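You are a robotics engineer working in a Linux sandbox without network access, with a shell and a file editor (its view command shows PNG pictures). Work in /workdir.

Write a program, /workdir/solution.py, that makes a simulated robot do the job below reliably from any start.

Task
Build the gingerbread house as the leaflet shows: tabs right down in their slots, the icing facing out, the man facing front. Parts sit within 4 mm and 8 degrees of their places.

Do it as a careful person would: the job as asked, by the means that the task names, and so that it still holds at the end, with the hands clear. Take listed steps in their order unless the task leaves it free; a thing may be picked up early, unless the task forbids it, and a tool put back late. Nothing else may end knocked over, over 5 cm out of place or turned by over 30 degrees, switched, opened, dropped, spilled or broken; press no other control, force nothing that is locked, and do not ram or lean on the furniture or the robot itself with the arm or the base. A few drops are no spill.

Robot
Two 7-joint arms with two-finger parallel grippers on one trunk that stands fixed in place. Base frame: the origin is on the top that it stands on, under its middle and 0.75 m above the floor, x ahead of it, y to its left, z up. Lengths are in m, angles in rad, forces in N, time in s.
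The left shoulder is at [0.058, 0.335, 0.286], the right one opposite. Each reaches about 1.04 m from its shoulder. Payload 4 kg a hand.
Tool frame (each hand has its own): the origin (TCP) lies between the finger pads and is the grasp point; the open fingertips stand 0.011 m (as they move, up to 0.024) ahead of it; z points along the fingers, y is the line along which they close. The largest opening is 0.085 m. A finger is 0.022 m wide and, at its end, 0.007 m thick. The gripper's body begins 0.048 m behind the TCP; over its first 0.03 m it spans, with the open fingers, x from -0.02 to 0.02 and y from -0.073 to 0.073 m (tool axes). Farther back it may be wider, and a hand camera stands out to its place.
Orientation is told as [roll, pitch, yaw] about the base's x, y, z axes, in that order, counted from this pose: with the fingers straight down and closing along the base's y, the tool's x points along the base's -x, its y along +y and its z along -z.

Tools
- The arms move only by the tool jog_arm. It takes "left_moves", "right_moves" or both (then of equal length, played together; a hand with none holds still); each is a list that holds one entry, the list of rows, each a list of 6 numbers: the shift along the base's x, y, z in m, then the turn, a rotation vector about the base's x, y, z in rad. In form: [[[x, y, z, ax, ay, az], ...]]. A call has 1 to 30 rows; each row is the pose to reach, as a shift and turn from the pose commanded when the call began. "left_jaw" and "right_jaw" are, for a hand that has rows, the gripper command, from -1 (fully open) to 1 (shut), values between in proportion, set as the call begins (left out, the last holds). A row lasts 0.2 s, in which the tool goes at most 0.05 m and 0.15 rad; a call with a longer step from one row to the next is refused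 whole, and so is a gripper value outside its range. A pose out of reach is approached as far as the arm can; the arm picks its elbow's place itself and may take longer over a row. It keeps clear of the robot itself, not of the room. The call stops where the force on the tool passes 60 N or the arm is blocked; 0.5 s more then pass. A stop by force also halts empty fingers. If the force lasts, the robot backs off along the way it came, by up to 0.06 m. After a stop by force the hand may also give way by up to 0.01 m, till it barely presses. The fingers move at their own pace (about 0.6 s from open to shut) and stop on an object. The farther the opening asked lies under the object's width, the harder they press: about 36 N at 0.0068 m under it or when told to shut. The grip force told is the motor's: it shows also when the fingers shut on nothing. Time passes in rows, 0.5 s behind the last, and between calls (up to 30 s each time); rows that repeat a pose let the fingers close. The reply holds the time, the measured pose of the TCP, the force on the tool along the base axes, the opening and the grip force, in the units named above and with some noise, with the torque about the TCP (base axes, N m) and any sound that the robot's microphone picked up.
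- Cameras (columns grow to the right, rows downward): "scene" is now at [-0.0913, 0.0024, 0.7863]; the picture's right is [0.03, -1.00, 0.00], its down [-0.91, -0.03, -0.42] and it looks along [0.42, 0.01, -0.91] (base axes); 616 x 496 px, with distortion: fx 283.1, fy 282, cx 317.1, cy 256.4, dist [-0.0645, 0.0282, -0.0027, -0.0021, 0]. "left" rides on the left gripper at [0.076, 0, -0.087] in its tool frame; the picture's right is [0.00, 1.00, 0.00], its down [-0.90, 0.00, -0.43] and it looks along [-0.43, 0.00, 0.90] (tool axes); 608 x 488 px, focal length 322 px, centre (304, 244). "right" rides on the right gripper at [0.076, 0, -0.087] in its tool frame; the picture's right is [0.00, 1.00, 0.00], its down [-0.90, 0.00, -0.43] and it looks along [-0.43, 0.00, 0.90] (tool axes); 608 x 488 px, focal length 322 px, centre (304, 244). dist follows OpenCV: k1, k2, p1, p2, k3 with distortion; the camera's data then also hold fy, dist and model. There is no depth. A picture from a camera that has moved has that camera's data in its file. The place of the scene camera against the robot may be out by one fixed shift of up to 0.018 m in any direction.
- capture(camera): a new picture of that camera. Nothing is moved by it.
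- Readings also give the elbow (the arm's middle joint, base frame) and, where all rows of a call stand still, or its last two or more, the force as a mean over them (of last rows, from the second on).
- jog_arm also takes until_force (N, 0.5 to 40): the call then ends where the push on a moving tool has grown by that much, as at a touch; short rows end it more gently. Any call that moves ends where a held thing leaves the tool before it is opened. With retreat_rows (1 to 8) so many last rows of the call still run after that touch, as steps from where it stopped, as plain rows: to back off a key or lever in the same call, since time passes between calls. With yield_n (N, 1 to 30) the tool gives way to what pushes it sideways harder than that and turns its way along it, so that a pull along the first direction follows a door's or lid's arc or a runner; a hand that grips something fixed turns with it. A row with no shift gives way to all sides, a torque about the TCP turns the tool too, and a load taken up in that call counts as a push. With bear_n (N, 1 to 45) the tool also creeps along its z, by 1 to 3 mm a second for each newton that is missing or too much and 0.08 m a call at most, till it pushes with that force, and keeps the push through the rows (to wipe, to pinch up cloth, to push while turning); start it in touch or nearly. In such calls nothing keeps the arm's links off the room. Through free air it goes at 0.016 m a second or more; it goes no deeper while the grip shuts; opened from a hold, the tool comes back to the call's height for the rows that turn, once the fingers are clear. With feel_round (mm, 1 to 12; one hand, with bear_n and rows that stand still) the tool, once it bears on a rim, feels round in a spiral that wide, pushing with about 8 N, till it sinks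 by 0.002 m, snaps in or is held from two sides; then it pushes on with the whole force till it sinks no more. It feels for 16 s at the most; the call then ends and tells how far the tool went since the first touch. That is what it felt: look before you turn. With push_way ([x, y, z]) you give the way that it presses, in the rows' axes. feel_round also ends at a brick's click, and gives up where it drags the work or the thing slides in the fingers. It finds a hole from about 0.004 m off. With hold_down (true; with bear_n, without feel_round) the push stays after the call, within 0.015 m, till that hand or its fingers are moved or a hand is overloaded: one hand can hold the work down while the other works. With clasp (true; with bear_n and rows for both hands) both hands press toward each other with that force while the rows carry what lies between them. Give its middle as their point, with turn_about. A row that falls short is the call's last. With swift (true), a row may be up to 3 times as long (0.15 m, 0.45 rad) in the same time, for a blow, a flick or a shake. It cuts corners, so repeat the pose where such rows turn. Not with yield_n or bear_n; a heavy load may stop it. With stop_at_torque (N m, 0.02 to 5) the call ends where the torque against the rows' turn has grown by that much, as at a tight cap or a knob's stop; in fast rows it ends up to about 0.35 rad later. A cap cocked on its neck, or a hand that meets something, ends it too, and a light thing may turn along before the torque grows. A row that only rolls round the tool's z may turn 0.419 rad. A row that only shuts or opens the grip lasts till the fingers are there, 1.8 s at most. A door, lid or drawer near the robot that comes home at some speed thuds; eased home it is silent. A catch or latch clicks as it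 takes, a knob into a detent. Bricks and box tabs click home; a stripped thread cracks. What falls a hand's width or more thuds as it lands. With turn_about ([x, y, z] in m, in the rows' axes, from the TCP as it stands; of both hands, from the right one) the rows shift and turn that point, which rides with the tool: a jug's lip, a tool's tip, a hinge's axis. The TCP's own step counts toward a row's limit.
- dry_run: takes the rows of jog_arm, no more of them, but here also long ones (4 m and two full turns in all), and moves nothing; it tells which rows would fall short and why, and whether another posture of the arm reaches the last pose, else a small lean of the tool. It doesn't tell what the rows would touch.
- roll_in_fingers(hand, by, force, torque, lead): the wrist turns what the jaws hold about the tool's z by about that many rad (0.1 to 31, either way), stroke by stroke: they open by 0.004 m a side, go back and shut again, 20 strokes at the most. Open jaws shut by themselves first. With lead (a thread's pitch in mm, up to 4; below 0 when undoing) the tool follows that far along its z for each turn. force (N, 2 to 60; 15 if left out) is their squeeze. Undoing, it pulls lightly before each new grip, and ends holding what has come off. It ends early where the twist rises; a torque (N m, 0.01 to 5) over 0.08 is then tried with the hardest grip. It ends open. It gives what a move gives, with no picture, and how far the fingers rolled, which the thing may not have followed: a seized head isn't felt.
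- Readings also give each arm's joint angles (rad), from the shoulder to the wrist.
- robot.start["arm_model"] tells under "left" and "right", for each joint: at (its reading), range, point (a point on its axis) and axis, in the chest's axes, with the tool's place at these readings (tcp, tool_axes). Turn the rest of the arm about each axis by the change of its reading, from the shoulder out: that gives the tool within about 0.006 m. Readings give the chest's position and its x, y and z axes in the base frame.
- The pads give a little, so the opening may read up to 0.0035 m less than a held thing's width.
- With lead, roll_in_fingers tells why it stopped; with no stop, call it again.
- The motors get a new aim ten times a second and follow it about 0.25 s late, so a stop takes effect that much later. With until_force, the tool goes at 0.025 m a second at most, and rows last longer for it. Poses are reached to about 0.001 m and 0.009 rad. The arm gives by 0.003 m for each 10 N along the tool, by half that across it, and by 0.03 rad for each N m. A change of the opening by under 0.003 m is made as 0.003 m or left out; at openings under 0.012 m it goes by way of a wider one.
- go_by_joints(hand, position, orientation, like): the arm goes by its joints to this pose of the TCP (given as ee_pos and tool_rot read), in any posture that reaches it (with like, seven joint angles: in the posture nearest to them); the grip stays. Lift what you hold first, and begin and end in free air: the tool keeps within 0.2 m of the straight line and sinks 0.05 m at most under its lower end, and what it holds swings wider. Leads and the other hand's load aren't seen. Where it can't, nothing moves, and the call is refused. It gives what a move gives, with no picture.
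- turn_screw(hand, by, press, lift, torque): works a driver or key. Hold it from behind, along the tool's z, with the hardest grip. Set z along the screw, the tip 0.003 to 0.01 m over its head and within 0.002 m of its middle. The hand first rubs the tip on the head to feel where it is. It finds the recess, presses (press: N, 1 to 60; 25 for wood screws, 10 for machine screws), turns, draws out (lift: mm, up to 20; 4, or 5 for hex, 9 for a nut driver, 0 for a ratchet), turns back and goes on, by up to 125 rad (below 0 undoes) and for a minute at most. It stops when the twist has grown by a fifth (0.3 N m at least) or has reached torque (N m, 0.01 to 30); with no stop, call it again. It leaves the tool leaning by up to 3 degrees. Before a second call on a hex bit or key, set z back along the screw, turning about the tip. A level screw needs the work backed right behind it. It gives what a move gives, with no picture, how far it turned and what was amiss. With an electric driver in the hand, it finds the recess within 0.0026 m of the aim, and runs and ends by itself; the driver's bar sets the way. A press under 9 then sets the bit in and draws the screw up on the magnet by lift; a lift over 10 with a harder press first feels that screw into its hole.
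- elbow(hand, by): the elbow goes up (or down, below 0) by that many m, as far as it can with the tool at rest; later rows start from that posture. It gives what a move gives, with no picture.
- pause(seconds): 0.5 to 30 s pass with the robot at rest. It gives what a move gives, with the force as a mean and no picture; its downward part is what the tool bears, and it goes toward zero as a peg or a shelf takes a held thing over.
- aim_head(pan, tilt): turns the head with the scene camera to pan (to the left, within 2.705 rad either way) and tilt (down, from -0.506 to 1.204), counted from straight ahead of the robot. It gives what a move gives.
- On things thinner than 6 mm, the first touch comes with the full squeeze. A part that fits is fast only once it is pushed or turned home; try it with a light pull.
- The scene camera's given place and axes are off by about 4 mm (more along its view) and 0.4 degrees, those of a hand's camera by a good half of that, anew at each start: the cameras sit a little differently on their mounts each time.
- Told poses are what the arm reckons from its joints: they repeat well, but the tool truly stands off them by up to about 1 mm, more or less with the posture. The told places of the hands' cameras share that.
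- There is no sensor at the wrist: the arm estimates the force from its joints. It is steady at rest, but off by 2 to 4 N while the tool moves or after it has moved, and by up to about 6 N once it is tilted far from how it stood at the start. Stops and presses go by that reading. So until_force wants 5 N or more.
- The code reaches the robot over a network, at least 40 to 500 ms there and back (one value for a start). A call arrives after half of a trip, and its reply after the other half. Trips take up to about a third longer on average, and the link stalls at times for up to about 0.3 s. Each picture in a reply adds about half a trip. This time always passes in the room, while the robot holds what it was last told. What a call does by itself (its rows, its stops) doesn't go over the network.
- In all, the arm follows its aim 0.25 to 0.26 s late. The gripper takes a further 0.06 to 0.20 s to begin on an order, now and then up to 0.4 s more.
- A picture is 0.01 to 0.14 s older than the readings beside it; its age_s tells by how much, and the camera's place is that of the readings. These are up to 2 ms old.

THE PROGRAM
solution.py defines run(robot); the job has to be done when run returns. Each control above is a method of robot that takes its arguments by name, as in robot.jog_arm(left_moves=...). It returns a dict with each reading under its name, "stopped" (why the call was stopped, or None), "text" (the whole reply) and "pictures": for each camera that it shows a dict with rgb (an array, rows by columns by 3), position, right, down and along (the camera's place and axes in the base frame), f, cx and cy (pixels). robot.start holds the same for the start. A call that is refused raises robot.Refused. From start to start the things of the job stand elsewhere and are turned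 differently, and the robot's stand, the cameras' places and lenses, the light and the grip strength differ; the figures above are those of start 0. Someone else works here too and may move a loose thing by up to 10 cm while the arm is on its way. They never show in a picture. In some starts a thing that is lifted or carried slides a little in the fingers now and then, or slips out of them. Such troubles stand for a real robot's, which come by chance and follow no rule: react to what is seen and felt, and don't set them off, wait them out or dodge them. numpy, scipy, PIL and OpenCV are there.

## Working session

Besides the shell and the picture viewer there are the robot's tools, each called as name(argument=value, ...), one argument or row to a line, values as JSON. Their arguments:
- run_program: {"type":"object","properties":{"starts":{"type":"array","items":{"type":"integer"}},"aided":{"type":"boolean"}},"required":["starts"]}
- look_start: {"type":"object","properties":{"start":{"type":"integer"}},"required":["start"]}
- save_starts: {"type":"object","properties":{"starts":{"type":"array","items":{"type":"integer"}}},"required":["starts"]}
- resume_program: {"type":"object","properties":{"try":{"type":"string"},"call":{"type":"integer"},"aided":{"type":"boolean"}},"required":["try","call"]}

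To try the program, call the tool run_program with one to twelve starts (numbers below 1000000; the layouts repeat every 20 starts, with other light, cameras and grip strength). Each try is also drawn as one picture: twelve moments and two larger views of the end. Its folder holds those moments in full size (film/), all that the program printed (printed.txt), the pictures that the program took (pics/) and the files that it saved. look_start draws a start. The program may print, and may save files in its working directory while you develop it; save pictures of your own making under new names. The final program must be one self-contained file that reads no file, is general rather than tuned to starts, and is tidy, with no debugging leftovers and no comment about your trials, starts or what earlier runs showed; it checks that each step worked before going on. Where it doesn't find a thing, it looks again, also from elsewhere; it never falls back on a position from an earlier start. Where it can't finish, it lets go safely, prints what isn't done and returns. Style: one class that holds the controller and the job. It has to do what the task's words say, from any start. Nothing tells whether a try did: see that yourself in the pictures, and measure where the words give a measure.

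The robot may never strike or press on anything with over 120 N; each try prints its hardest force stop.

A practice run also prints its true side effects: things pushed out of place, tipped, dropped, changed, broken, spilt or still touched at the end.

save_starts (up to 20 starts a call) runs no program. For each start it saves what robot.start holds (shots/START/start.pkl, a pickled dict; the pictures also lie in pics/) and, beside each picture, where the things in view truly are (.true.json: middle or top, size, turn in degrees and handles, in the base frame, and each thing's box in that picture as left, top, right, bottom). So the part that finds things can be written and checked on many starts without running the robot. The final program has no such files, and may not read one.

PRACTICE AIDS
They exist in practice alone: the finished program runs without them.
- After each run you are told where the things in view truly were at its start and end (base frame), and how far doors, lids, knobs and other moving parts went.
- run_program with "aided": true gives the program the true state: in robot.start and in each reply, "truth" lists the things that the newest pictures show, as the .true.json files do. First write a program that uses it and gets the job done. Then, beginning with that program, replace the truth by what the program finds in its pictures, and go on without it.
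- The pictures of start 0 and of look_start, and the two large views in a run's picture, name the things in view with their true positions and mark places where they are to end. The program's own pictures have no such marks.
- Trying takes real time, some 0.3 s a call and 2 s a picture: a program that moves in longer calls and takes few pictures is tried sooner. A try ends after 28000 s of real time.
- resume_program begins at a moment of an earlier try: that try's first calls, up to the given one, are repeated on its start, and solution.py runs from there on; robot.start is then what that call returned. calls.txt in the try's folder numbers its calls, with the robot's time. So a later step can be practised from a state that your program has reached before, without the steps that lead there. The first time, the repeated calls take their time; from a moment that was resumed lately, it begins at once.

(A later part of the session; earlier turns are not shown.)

```bash
cd /workdir && cat src/b_job.py
```

```text
# ---------------------------------------------------------------- the arms

HANDS = ("left", "right")
SHOULDERS = {"left": np.array([0.058, 0.335, 0.286]), "right": np.array([0.058, -0.335, 0.286])}
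WRIST = np.array([0, 0, -0.31])
PINCH = pose((0, 0, 0.0175))
FULL_OPENING = 0.085


def posture(hand, tool):
    """A tool pose as its lean from straight down, its heading, its wrist's twist and its reach."""
    axis = np.cross(-Z, tool[:3, 2])
    lean = unit(axis) * np.arctan2(np.linalg.norm(axis), -tool[2, 2])
    ahead = -(pose(turn=-lean) @ tool)[:3, 0]
    arm = apply(tool, WRIST) - SHOULDERS[hand]
    bearing = np.arctan2(arm[1], arm[0])
    twist = (np.arctan2(ahead[1], ahead[0]) - bearing) % (2 * np.pi) - np.pi
    return Record(lean=lean, heading=bearing + twist + np.pi, twist=twist, reach=np.linalg.norm(arm))


def route(hand, *stops, pace=0.045):
    """One tool pose a row through the stops, turning the way that keeps the wrist in its range."""
    rows = []
    for start, end in zip(stops, stops[1:]):
        a, b = posture(hand, start), posture(hand, end)
        angle = np.linalg.norm(b.lean - a.lean + (b.heading - a.heading) * Z)
        count = int(max(np.linalg.norm(end[:3, 3] - start[:3, 3]) / pace, angle / 0.125)) + 1
        for k in np.arange(1, count + 1) / count:
            rows.append(pose(start[:3, 3] * (1 - k) + end[:3, 3] * k, a.lean * (1 - k) + b.lean * k)
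                        @ pose(turn=(a.heading * (1 - k) + b.heading * k) * Z) @ DOWN)
    return rows


def raised(frame, height):
    return pose(height * Z) @ frame


def drawn_back(tool, length):
    return tool @ pose(-length * Z)


def aimed(eye, target, roll=0):
    """The tool pose whose camera stands at the eye and looks at the target, fingers uppermost."""
    along = unit(target - eye)
    down = unit(Z - along * along[2])
    camera = pose(eye)
    camera[:3, :3] = np.array([np.cross(down, along), down, along]).T
    return camera @ turned(Z, roll) @ inverse(MOUNT)


# ---------------------------------------------------------------- the leaflet
# Places are in mm from the middle of the ground's top: x to the right, y to the back, z up.

TAB = 8.2
BOARD = -12.4 * MM
LYING = turned(X, -90)
EAVE = (61.7, 54.7 - TAB)


def place(x, y, z=-TAB, yaw=0):
    return pose(np.array([x, y, z]) * MM) @ turned(Z, yaw)


def roof_place(side):
    return place(side * EAVE[0], 22, EAVE[1], side * 90) @ turned(X, -40) @ pose(-3.5 * MM * Y)


STEPS = [
    ("window gable", place(0, 72, yaw=180)), ("door gable", place(0, -28)),
    ("wall", place(-51, 22, yaw=-90)), ("wall", place(51, 22, yaw=90)),
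    ("roof", roof_place(1)), ("roof", roof_place(-1)),
    ("candy stick", place(0, 22, 115 - TAB, 90)),
    ("lollipop", place(103.5, 30, -12)), ("lollipop", place(-103.5, 30, -12)),
    ("man", place(-36, -78)), ("fir", place(-92, -68)), ("fir", place(92, -68)),
]

# Where the pads pinch a part, its thickness there, and the width of its holder (mm).
HANDLING = {
    "door gable": ((0, 0, 104), 8, 84), "window gable": ((0, 0, 104), 8, 84),
    "roof": ((8, 0, 67), 7, 174), "wall": ((0, 0, 52), 8, 74),
    "fir": ((0, 0, 63), 8, 42), "man": ((0, -1.4, 64), 11, 42),
    "lollipop": ((0, 0, 59), 10, 26), "candy stick": ((0, 0, 10), 16, 0),
}
REVERSIBLE = ("lollipop", "candy stick")
STANDING = np.array([4 * MM, 4 * MM, 0.2 * MM, 1 * DEG, 1 * DEG, 3 * DEG])
SLIDING = np.array([3 * MM, 0.4 * MM, 3 * MM, 0.4 * DEG, 3 * DEG, 0.4 * DEG])


class HouseBuilder:
    """Drives the two arms and works through the leaflet."""

    def __init__(self, robot):
        self.robot, self.kit = robot, kit()
        self.tool, self.opening, self.squeeze = {}, {}, 0.0
        self.mounts = {hand: np.eye(4) for hand in HANDS}
        self.ground, self.site, self.held = None, None, None
        self.parts, self.holders = [], []
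        self.read(robot.start)
        self.aim = dict(self.tool)

    # ------------------------------------------------------------ moving

    def read(self, reply):
        for hand in HANDS:
            turn = Rotation.from_euler("xyz", reply[hand + "_tool_rot"]).as_rotvec()
            self.tool[hand] = pose(reply[hand + "_ee_pos"], turn) @ DOWN
            self.opening[hand] = reply[hand + "_gripper_width"]
        self.squeeze = reply["left_grasp_force"]
        if self.held:
            self.held.pose = self.tool["left"] @ self.held.seat
        return reply

    def move(self, left=(), right=(), opening=None, touch=None):
        """Plays tool poses, one a row. Returns whether the hands got to the last ones."""
        paths = {hand: list(path) for hand, path in zip(HANDS, (left, right)) if len(path)}
        count = max(map(len, paths.values()))
        for first in range(0, count, 30):
            order, ends = {}, {}
            for hand, path in paths.items():
                some = (path + [path[-1]] * count)[first:min(first + 30, count)]
                order[hand + "_moves"], ends[hand] = [self.rows(hand, some)], some[-1]
            if opening is not None:
                order["left_jaw"] = float(1 - 2 * opening / FULL_OPENING)
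            if touch:
                order["until_force"] = touch
            reply = self.read(self.robot.jog_arm(**order))
            arrived = not reply["stopped"] and "out of reach" not in reply["text"]
            for hand, end in ends.items():
                miss = inverse(end) @ self.tool[hand]
                share = 0.3 if arrived else 1
                self.aim[hand] = end @ pose(share * miss[:3, 3], share * rotvec(miss))
            if not arrived:
                return False
        return True

    def rows(self, hand, path):
        rows, last = [], np.zeros(3)
        for target in path:
            turn = rotvec(target @ inverse(self.aim[hand]))
            other_way = turn - unit(turn) * 2 * np.pi
            last = min(turn, other_way, key=lambda t: np.linalg.norm(t - last))
            rows.append(np.r_[target[:3, 3] - self.aim[hand][:3, 3], last].tolist())
        return rows

    def way(self, hand, *stops, pace=0.045):
        return route(hand, self.aim[hand], *stops, pace=pace)

    def travel(self, left=(), right=(), opening=None):
        """A move through free air, which has to arrive."""
        if not self.move(left, right, opening):
            raise RuntimeError("a move through free air did not arrive")

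    def swing(self, hand, target, like):
        angles = Rotation.from_matrix((target @ DOWN)[:3, :3]).as_euler("xyz")
        self.read(self.robot.go_by_joints(hand=hand, position=target[:3, 3].tolist(),
                                          orientation=angles.tolist(), like=like))
        self.aim[hand] = self.tool[hand]

    def at(self, x, y, z):
        return apply(self.site, (x, y, z))

    def upright(self, x, y, z, heading):
        """The tool straight down at a point of the site, its camera looking along a heading."""
        return self.site @ pose((x, y, z)) @ turned(Z, heading) @ DOWN

    def watcher_to(self, target):
        """The right hand's way to where its camera watches a point from the front."""
        x, y, z = apply(inverse(self.site), target)
        eye = self.at(np.clip(x, -0.1, 0.02), min(y - 0.28, -0.22), 0.22)
        return self.way("right", aimed(eye, self.at(x, y, z * 0.6 + 0.04), roll=8))

    def watcher_away(self):
        return self.way("right", self.upright(-0.12, -0.42, 0.24, 100))

    def over(self, start, end, radius):
        """The height of the tallest thing near the straight way between two points."""
        line = np.linspace(start[:2], end[:2], 30)
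        top = self.site[2, 3]
        for thing in self.things():
            if thing is not self.held:
                low, high = thing.shape.low, thing.shape.high
                points = apply(thing.pose, grid(np.linspace(low[0], high[0], 5), (0,), (low[2], high[2])))
                if np.linalg.norm(points[:, None, :2] - line, axis=-1).min() < radius:
                    top = max(top, points[:, 2].max())
        return top

    def across(self, target):
        """The left hand's way up, over whatever stands between, and down to a pose."""
        tool = self.aim["left"]
        hanging = 0.025
        if self.held:
            shape = self.held.shape
            corners = grid(*zip(shape.low, shape.high))
            hanging = max((end[2, 3] - apply(end @ self.held.seat, corners)[:, 2].min())
                          for end in (tool, target))
        height = self.over(tool[:3, 3], target[:3, 3], 0.1) + hanging + 0.02
        up, down = (raised(end, max(height - end[2, 3], 0)) for end in (tool, target))
        return self.way("left", up, down, target)

    # ------------------------------------------------------------ seeing

    def things(self):
        known = [self.ground] + self.holders + self.parts
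        return [thing for thing in known if thing and thing.pose is not None]

    def look(self, camera):
        picture = self.robot.capture(camera=camera)["pictures"][camera]
        hand = camera if camera in HANDS else None
        return make_view(picture, hand, self.tool, self.opening, self.mounts.get(hand))

    def find_ground(self):
        """Finds the ground with the head's camera, then closely with the left hand's."""
        shape = self.kit["ground"]
        self.travel(*(self.way(hand, raised(self.tool[hand], max(0.3 - self.tool[hand][2, 3], 0)))
                      for hand in HANDS))
        anywhere = lattice(grid(np.arange(0.1, 0.9, 0.012), span(0.6, 0.012), (0.018,)),
                           [turned(Z, yaw) @ LYING for yaw in range(0, 180, 9)])
        for pan, tilt in ((0, 1.1), (0.5, 1.0), (-0.5, 1.0), (0, 0.9)):
            self.read(self.robot.aim_head(pan=pan, tilt=tilt))
            views = [self.look("scene")]
            poses = promising(views, shape, anywhere, 0.7)
            if len(poses) == 0:
                continue
            guess = poses[likeness(views, shape, poses).argmax()]
            x, y, _ = guess[:3, 3] - SHOULDERS["left"]
            bearing = float(np.arctan2(y, x))
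            self.swing("left", pose(guess[:3, 3] + 0.24 * Z, (bearing + np.pi) * Z) @ DOWN,
                       [-bearing, 0.3, 0, 1.5, 0, 1.3, 0])
            views = [self.look("left")]
            for reach, yaws in ((0.06, np.ravel(span(9, 4.5) + [[0], [90]])), (0.015, span(5, 1))):
                poses = lattice(guess[:3, 3] + grid(span(reach, reach / 10), span(reach, reach / 10), (0,)),
                                [turned(Z, yaw) @ pose(turn=rotvec(guess)) for yaw in yaws])
                guess = poses[likeness(views, shape, poses).argmax()]
            found = []
            for flip in (0, 180):
                ground = Record(name="ground", shape=shape, pose=guess @ turned(Y, flip))
                fit(views, [ground], [(ground, ground.pose, np.array([5, 2, 5, 5, 30, 5]) * 1e-3)], reach=8)
                found.append(ground)
            self.ground = max(found, key=lambda ground: ground.match)
            if self.ground.match > 0.5:
                self.site = self.ground.pose @ inverse(LYING) @ pose(6 * MM * Z)
                return views
        raise RuntimeError("the ground was not found")

    def survey(self, views):
        """Looks at the board from all sides, and sets both hand cameras right on the ground."""
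        self.swing("right", self.watcher_away()[-1], [0, 0.5, 0, 1.2, 0, 1.4, -1.0])
        tour = [((0.10, -0.01, 0.2, 10), (-0.04, -0.34, 0.25), (0.18, -0.02, 0.06)),
                ((0.0, 0.04, 0.24, 90), (0.0, -0.3, 0.22), (0.0, 0.0, 0.05)),
                ((-0.10, 0.02, 0.22, 170), (-0.14, -0.36, 0.27), (-0.17, -0.04, 0.05))]
        for left, eye, target in tour:
            self.travel(self.way("left", self.upright(*left)),
                        self.way("right", aimed(self.at(*eye), self.at(*target), roll=8)))
            views += [self.look(hand) for hand in HANDS]
        spread = np.array([3 * MM, 2 * MM, 3 * MM, 1e-3, 0.02, 1e-3])
        for reach in (12, 9, 6, 4):
            for view in views:
                view.camera = view.tool @ self.mounts[view.hand] @ MOUNT
            fit(views, [self.ground], [(self.ground, self.ground.pose, spread)], mounts=self.mounts, reach=reach)
        self.site = self.ground.pose @ inverse(LYING) @ pose(6 * MM * Z)
        return views

    def search(self, views, name):
        """Where a part of this kind stands on the board (or the stick lies), if it shows."""
        shape = self.kit[name]
        lying = name == "candy stick"
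        spots = grid(span(0.5, 0.004), np.arange(-0.26, 0.17, 0.004), (BOARD + 0.4 * MM,))
        if lying:
            spots = promising(views, Record(ink=RED, probes=shape.probes[20:50], middle=shape.middle),
                              self.site @ lattice(spots, [np.eye(4)]), 0.15)
            spots = apply(inverse(self.site), spots[:, :3, 3])
        poses = self.site @ lattice(spots, [turned(Z, yaw) for yaw in (range(0, 180, 6) if lying else (0, 90))])
        for other in self.parts:
            if other.pose is not None:
                poses = poses[distance_to(other.shape, apply(inverse(other.pose), poses[:, :3] @ np.r_[shape.middle, 1])) > 0.012]
        poses = promising(views, shape, poses, 0.5 if lying else 0.6)
        if name not in REVERSIBLE:
            poses = np.concatenate([poses, poses @ turned(Z, 180)])
        if len(poses) == 0:
            return None
        scores = likeness(views, shape, poses, slant=0 if lying else 0.3)
        part = Record(name=name, shape=shape, pose=poses[scores.argmax()], score=scores.max(), done=False)
        fit(views, self.things() + [part], [(part, part.pose, STANDING)], wobble=(1e-5, 1e-5), reach=4)
        return part

    def find_parts(self, views):
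        for name, goal in STEPS:
            part = Record(name=name, shape=self.kit[name], pose=self.site @ goal, done=True, goal=goal)
            if likeness(views, part.shape, part.pose[None], slant=0.0)[0] > 0.25:
                self.parts.append(part)
        for name in HANDLING:
            for _ in range([n for n, _ in STEPS].count(name) - [p.name for p in self.parts].count(name)):
                part = self.search(views, name)
                if part is None:
                    continue
                self.parts.append(part)
                width = HANDLING[name][2]
                if width:
                    height = 16 if name == "lollipop" else 10
                    block = plate(oblong(0, height / 2, width, height), thickness=24)
                    self.holders.append(Record(name="holder", shape=block, pose=part.pose))

    # ------------------------------------------------------------ planning a grip

    def clearance(self, tool, opening, but):
        """The least gap between the left hand and the board or any thing but one."""
        points = apply(tool, np.vstack(hand_boxes(opening)))
        gap = points[:, 2].min() - self.site[2, 3] - BOARD + 4 * MM
        for thing in self.things():
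            if thing is not but and np.linalg.norm(thing.pose[:3, 3] - tool[:3, 3]) < 0.35:
                gap = min(gap, distance_to(thing.shape, apply(inverse(thing.pose), points)).min())
        return gap

    def plan(self, part, goal):
        """The grip (the tool in the part's frame) and goal that are clear and easy at both ends."""
        pinch, thickness = np.array(HANDLING[part.name][0]) * MM, HANDLING[part.name][1] * MM
        stick = part.name == "candy stick"
        leans = (0,) if part.name == "roof" else (0, -12, 12, -24, 24, -36, 36)
        options = []
        for side, lean, shift, roll, flip in product(
                (0, 180), (0,) if stick else leans, span(0.036, 0.012) if stick else (0,),
                span(30, 15) if stick else (0,), (0, 180) if part.name in REVERSIBLE else (0,)):
            grip = pose(pinch + shift * X) @ turned(Y, lean) @ turned(Z, side) @ DOWN @ inverse(PINCH)
            rolled = pose(part.shape.middle) @ turned(X, roll) @ pose(-part.shape.middle)
            start, end = part.pose @ rolled, goal @ turned(Z, flip)
            cost = abs(lean) / 30 + abs(roll) / 20 + abs(shift) / 0.02
            for tool in (start @ grip, raised(start @ grip, 0.07), end @ grip):
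                arm = posture("left", tool)
                cost += 100 * max(arm.reach - 0.69, 0) + 1000 * max(arm.reach - 0.72, 0)
                cost += 0.1 * abs(arm.twist) + 20 * max(abs(arm.twist) - 2.6, 0)
            options.append((cost, grip, rolled, end))
        best = None
        for cost, grip, rolled, end in sorted(options, key=lambda option: option[0]):
            if best and cost > best[0]:
                break
            gaps = (self.clearance(part.pose @ rolled @ grip, thickness + 0.014, part),
                    self.clearance(end @ grip, thickness + 0.006, part))
            cost += sum(0.15 * max(12 - gap / MM, 0) + max(3 - gap / MM, 0) * 2 for gap in gaps)
            if best is None or cost < best[0]:
                best = cost, grip, rolled, end, gaps
        return best[1:]

    # ------------------------------------------------------------ taking a part

    def take(self, part, goal):
        grip, rolled, goal, gaps = self.plan(part, goal)
        thickness = HANDLING[part.name][1] * MM
        above = drawn_back(part.pose @ rolled @ grip, 0.055)
        away = self.watcher_away()
        self.travel([self.aim["left"]] * (len(away) // 2) + self.across(above), away, thickness + 0.009)
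        views = [self.look("left")]
        if part.name == "candy stick":
            self.parts.remove(part)
            part.pose = self.search(views, part.name).pose
            self.parts.append(part)
            grip, rolled, goal, gaps = self.plan(part, goal)
        else:
            fit(views, self.things(), [(part, part.pose, STANDING * (0.5, 1, 1, 0.5, 0.5, 0.7))], wobble=(1e-5, 1e-5))
        for shift in (0, 0.02, -0.02, 0.04):
            meant = pose(shift * X) @ grip
            target = part.pose @ rolled @ meant
            near = drawn_back(target, 0.028)
            if self.move(self.way("left", near, pace=0.02) + route("left", near, target, pace=0.005), touch=6):
                break
            self.travel(self.way("left", near))
        self.move([self.aim["left"]] * 2, opening=thickness - (2.5 if part.name == "candy stick" else 1.0) * MM)
        part.seat = self.between_pads(inverse(self.tool["left"]) @ part.pose @ rolled, inverse(meant))
        self.held = part
        self.travel(self.way("left", raised(self.aim["left"], 0.02), pace=0.008))
        return goal

    @staticmethod
    def between_pads(seat, meant):
        """A part's pose in the hand, laid flat between the pads as the grip meant it to lie."""
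        slide = PINCH[:3, 3]
        change = seat @ inverse(meant)
        shift = (apply(change, slide) - slide) * (1, 0, 1)
        return pose(slide + shift, rotvec(change) * Y) @ pose(-slide) @ meant

    def measure_held(self, face_on):
        """Measures the held part against the ground; returns its pose in the hand's told frame."""
        part = self.held
        own, watching = self.look("left"), self.look("right")
        fit([own, watching], self.things(), [], [self.ground])
        tool = own.camera @ inverse(self.mounts["left"] @ MOUNT)
        part.pose = tool @ part.seat
        if face_on:
            slides = lattice(grid(span(0.016, 0.002), (0,), span(0.016, 0.002)),
                             [turned(Y, angle) for angle in span(24, 2)])
            poses = tool @ PINCH @ slides @ inverse(PINCH) @ part.seat
            scores = likeness([watching], part.shape, poses)
            stays = likeness([watching], part.shape, part.pose[None])[0]
            if scores.max() > stays + 0.08:
                part.pose = poses[scores.argmax()]
        spread = SLIDING * (1 if face_on else (0.25, 1, 0.25, 1, 0.25, 1))
        fit([own, watching], self.things(), [(part, tool @ PINCH, spread)], [self.ground],
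            wobble=(0.3 * MM, 0.6e-3), reach=4)
        part.seat = inverse(tool) @ part.pose
        return inverse(self.tool["left"]) @ part.pose

    # ------------------------------------------------------------ setting a part

    def bring(self, target, watched):
        left, right = self.across(target), self.watcher_to(watched)
        self.travel(left, [self.aim["right"]] * max(len(left) - len(right) + 2, 0) + right)

    def line_up(self, part, goal):
        """Measures the held part and brings it to just over its place. Returns its seat in the hand."""
        x, y, _ = apply(inverse(self.site), goal[:3, 3])
        hover = raised(goal, 0.018)
        if abs(goal[:3, 0] @ self.site[:3, 0]) > 0.5:
            self.bring(hover @ inverse(part.seat), apply(goal, part.shape.middle))
            return self.measure_held(face_on=True)
        spot = (0, y, 0.14) if part.name == "candy stick" else (np.sign(x) * 0.16, y, 0.075)
        shown = [self.site @ pose(spot) @ turned(Z, yaw) @ inverse(part.seat)
                 for yaw in ((0, 180) if part.name in REVERSIBLE else (0,))]
        shown = min(shown, key=lambda tool: abs(posture("left", tool).twist))
        self.bring(shown, apply(shown @ part.seat, part.shape.middle))
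        seat = self.measure_held(face_on=True)
        turned_in = self.site @ pose(spot) @ pose(turn=Z * np.arctan2(*(inverse(self.site) @ goal)[1::-1, 0]))
        high = raised(goal, 0.072 if part.name == "wall" else 0.022)
        over = raised(goal, max(turned_in[2, 3] - goal[2, 3], 0.045))
        self.travel(self.way("left", *(end @ inverse(seat) for end in (turned_in, over, high))),
                    self.watcher_to(apply(goal, part.shape.middle)))
        return self.measure_held(face_on=False)

    def set_down(self, part, goal):
        sideways = abs(goal[:3, 0] @ self.site[:3, 0]) < 0.5
        final = raised(goal, -1.5 * MM)
        if part.name == "roof":
            second = any(other.done and other.name == "roof" for other in self.parts)
            steep = lambda angle: goal @ pose((0, 3.5 * MM, 7 * MM * np.sin(angle * DEG))) @ turned(X, angle) @ pose(-3.5 * MM * Y)
            goal, final = steep(8 if second else 5) @ pose(2 * MM * Z), steep(8 if second else 1)
        if part.name == "candy stick":
            final = goal
        seat = self.line_up(part, goal)
        entry = raised(goal, max(part.pose[2, 3] - goal[2, 3] - 3 * MM, 0.012))
        self.move(self.way("left", *(end @ inverse(seat) for end in (entry, goal, final)), pace=0.004), touch=7)
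        self.measure_held(face_on=not sideways)
        self.held = None
        self.move([self.aim["left"]], opening=(HANDLING[part.name][1] + 5) * MM)
        self.travel(self.way("left", drawn_back(self.aim["left"], 0.025), pace=0.008)
                    + route("left", drawn_back(self.aim["left"], 0.025), drawn_back(self.aim["left"], 0.06)))

    def inspect(self, part, goal):
        x, y, _ = apply(inverse(self.site), goal[:3, 3])
        if part.name in ("wall", "roof"):
            self.travel(self.across(self.upright(np.sign(x) * 0.1, y, 0.17, 90 + np.sign(x) * 80)))
        views = [self.look(hand) for hand in HANDS]
        part.pose = goal
        middle = goal @ pose(part.shape.middle)
        fit(views, self.things(), [(part, middle, np.repeat((3 * MM, 3 * DEG), 3))], [self.ground], reach=5)
        part.done = True

    def build(self):
        self.find_parts(self.survey(self.find_ground()))
        for name, goal in STEPS:
            if any(part.done and part.goal is goal for part in self.parts):
                continue
            spare = [part for part in self.parts if part.name == name and not part.done]
            part = min(spare, key=lambda part: self.effort(part, self.site @ goal))
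            part.goal = goal
            goal = self.take(part, self.site @ goal)
            self.set_down(part, goal)
            self.inspect(part, goal)
        self.travel(self.across(self.upright(0.1, 0.05, 0.28, 90)), self.watcher_away())

    def effort(self, part, goal):
        turn = 0 if part.name in REVERSIBLE else np.linalg.norm(rotvec(inverse(part.pose) @ goal))
        return np.linalg.norm(part.pose[:3, 3] - goal[:3, 3]) + turn


def run(robot):
    HouseBuilder(robot).build()
```

```bash
cd /workdir && cat src/z_debug.py && cat dev/tv.py && ls runs runs/011_start102 | head -60
```

```text
# ================= practice only =================
import pickle, time, traceback
np.set_printoptions(precision=2, suppress=True, linewidth=200)
_fit = fit
_B = None
def _six(T): return np.r_[T[:3, 3] * 1000, rotvec(T) / DEG]
def _snap(t): return dict(name=t.name, pose=t.pose.copy(), size=np.r_[t.shape.low, t.shape.high])
def fit(views, things, loose, anchors=(), **kw):
    before = [t.pose for t, _, _ in loose]; cams = [v.camera for v in views]; snap0 = [_snap(t) for t in things]
    _fit(views, things, loose, anchors, **kw)
    _B.fits.append(dict(views=[v.index for v in views], cams0=cams, cams=[v.camera for v in views], things0=snap0, things=[_snap(t) for t in things],
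        loose=[([i for i, o in enumerate(things) if o is t], f, s) for t, f, s in loose], kw={k: v for k, v in kw.items() if k != 'mounts'}, anchors=len(anchors)))
    for (t, f, s), b in zip(loose, before):
        at = _six(inverse(_B.site) @ t.pose) if _B.site is not None else _six(t.pose)
        off = _six(inverse(_B.site @ t.goal) @ t.pose) if hasattr(t, 'goal') else ''
        print('  fit', len(_B.fits) - 1, [v.index for v in views], t.name, 'm %.2f/%d' % (t.match, t.edges), 'moved', _six(inverse(b) @ t.pose), *(('off', off) if len(off) and np.abs(off[:3]).max() < 40 else ('at', at)))
    if not loose: print('  cams', len(_B.fits) - 1, *[_six(inverse(v.tool) @ v.camera @ inverse(c) @ v.tool) for v, c in zip(views, cams)])
class Spy:
    def __init__(s, robot): s.r = robot; s.n = 0; s.start = robot.start; s.Refused = robot.Refused; s.last = dict(robot.start)
    def __getattr__(s, name):
        def call(**kw):
            s.n += 1
            if s.n > 900: raise KeyboardInterrupt('too many calls')
            rep = getattr(s.r, name)(**kw); s.rep = rep
            if name != 'capture':
                s.last = rep
                p = np.array(rep['left_ee_pos']); p = apply(inverse(_B.site), p) if _B.site is not None else p
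                extra = [l for l in rep['text'].split('\n') if l and not l.startswith(('left_', 'right_', 't:', 'chest', 'head pan', 'left joints', 'right joints'))]
                n = len((kw.get('left_moves') or kw.get('right_moves') or [[]])[0])
                print(s.n, rep['t'], name[:3], n, 'U' * ('until_force' in kw), np.round(p * 1000, 1), 'F', rep['left_ft_force'], 'w', rep['left_gripper_width'], rep['left_grasp_force'], rep['stopped'] or '', *extra,
                      *(('jL', np.round(rep['left_joint angles'], 1), 'jR', np.round(rep['right_joint angles'], 1)) if n > 9 or n == 0 else ()))
            return rep
        return call
class Debug(HouseBuilder):
    def look(self, camera):
        v = super().look(camera); rep = self.robot.rep; v.index = len(self.log)
        pic = dict(rep['pictures'][camera])
        self.log.append(dict(tag=self.tag, cam=camera, pic=pic, state={k: x for k, x in self.robot.last.items() if k not in ('pictures', 'arm_model')}, truth=rep.get('truth'), mount=self.mounts.get(camera), call=self.robot.n))
        self.truth = rep.get('truth') or getattr(self, 'truth', None)
        return v
    def search(self, views, name, *a, **k):
        t = time.time(); p = super().search(views, name, *a, **k); print('search', name, p and round(p.score, 2), round(time.time() - t, 2)); return p
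    def plan(self, part, goal, *a, **k):
        out = super().plan(part, goal, *a, **k); print('plan', part.name, _six(out[0] @ DOWN), 'gaps', np.array(out[-1]) * 1000); return out
    def take(self, part, goal):
        self.tag = part.name; print('=====', part.name, 'call', self.robot.n); return super().take(part, goal)
    def inspect(self, part, goal):
        out = super().inspect(part, goal)
        if getattr(self, 'press', 0) and part.name == 'window gable':
            top = goal @ pose((0, 0, 0.115 + 0.0245)) @ turned(Z, -90) @ DOWN
            self.travel(self.way('left', raised(top, 0.04)), opening=0.0)
            self.move(self.way('left', raised(top, -0.008), pace=0.003), touch=7)
            self.move(self.way('left', raised(self.aim['left'], -0.003), pace=0.001))
            self.travel(self.way('left', raised(top, 0.04))); self.look('right')
        for t in self.truth or []:
            if part.name in t['name'] and np.linalg.norm(np.array(t['centre']) - apply(goal, part.shape.middle)) < 0.05:
                print('  TRUTH', t['name'], (np.array(t['centre']) - apply(goal, part.shape.middle)) @ self.site[:3, :3] * 1000, t.get('yaw'), t.get('tilt'), t.get('foot_top_z'))
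        return out
def run(robot):
    global _B
    _B = Debug(Spy(robot)); _B.log = []; _B.fits = []; _B.tag = ''
    #HOOK
    try:
        _B.build()
    except BaseException:
        print(traceback.format_exc())
    pickle.dump(_B.log, open('log.pkl', 'wb')); pickle.dump(dict(fits=_B.fits, site=_B.site, mounts=_B.mounts), open('fits.pkl', 'wb'))
import sys,pickle,time; sys.path.insert(0,'/workdir/src')
from a_vision import *
np.set_printoptions(precision=2,suppress=True,linewidth=200)
KIT=kit()
G0=turned(Z,45)@pose((0.325,-0.25,0))
FLAT=turned(X,-90)
def load(run): return pickle.load(open(f'/workdir/runs/{run}/log.pkl','rb'))
def toolof(st,h):
    T=np.eye(4);T[:3,:3]=Rotation.from_euler('xyz',st[h+'_tool_rot']).as_matrix();T[:3,3]=st[h+'_ee_pos'];return T@DOWN
def mk(l,mounts=None):
    st=l['state'];H=('left','right');h=l['cam'] if l['cam']!='scene' else None
    v=make_view(l['pic'],h,{k:toolof(st,k) for k in H},{k:st[k+'_gripper_width'] for k in H},mounts[h] if mounts and h else np.eye(4))
    v.rgb=l['pic']['rgb']; return v
def thing(name,p): return Record(name=name,shape=KIT[name],pose=p)
def ground(): return thing('ground',G0@pose((0,0,.0184))@FLAT)
def at(u,v,z=.0124,yaw=0): return G0@pose((u,v,z))@turned(Z,yaw)
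def nominal(): return [thing(n,at(u,v,.0124,y)) for n,u,v,y in [('door gable',-.24,-.035,0),('window gable',-.24,.09,0),('wall',.23,-.015,0),('wall',.23,.09,0),('fir',-.28,-.15,0),('fir',.28,-.14,0),('man',-.195,-.15,0),('roof',-.38,.025,90),('roof',.365,.025,-90),('lollipop',.195,-.14,0),('lollipop',.36,-.14,0)]]
def six(T): return np.r_[T[:3,3]*1000,rotvec(T)/DEG]
def overlay(v,things,show=None,sc=2,crop=None):
    im=cv2.resize(v.rgb[:,:,::-1],None,fx=sc,fy=sc,interpolation=cv2.INTER_CUBIC)
    m=cv2.resize((~v.clear).astype(np.uint8),None,fx=sc,fy=sc,interpolation=cv2.INTER_NEAREST)>0
    im[m]=(im[m]*0.7+np.array([70,0,0])).astype(np.uint8); pts=[]
    for t in show or things:
        if t.pose is None: continue
        e=visible_edges(v,t,things)
        if not len(e): continue
        f,tr,P,n=measure_edges(v,inverse(v.camera)@t.pose,e,2)
        uv=project(v.lens,P); pts.append(uv)
        for p,a,b in zip(uv,f,tr):
            c=(0,255,0) if b>.15 and abs(a)<.5 else (0,255,255) if b>.15 and abs(a)<1 else (255,0,255) if b>.15 else (255,255,0)
            cv2.circle(im,tuple(np.round(((p+.5)*sc-.5)*16).astype(int)),16 if sc<4 else 22,c,-1,cv2.LINE_AA,4)
    if crop and pts:
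        p=np.vstack(pts);lo=np.maximum(p.min(0)-crop,0)*sc;hi=(p.max(0)+crop)*sc
        im=im[int(lo[1]):int(hi[1]),int(lo[0]):int(hi[0])]
    return im[::-1,::-1].copy()
def tile(ims,out,W=1900):
    rows=[[]];w=0
    for i in ims:
        if w+i.shape[1]>W and rows[-1]: rows.append([]);w=0
        rows[-1].append(i);w+=i.shape[1]
    R=[]
    for r in rows:
        H=max(i.shape[0] for i in r); R.append(np.hstack([np.pad(i,((0,H-i.shape[0]),(0,2),(0,0))) for i in r]))
    Wm=max(r.shape[1] for r in R)
    cv2.imwrite(out,np.vstack([np.pad(r,((0,2),(0,Wm-r.shape[1]),(0,0))) for r in R]))
runs:
002_start8
003_start8
004_start8
005_start8
006_start10
006_start12
006_start8
007_start8
008_start8
009_start107
009_start108
010_start104
010_start107
010_start108
011_start100
011_start102
011_start103
011_start105
011_start107
011_start109

runs/011_start102:
calls.txt
film
film.png
fits.pkl
log.pkl
pics
printed.txt
solution.py
```

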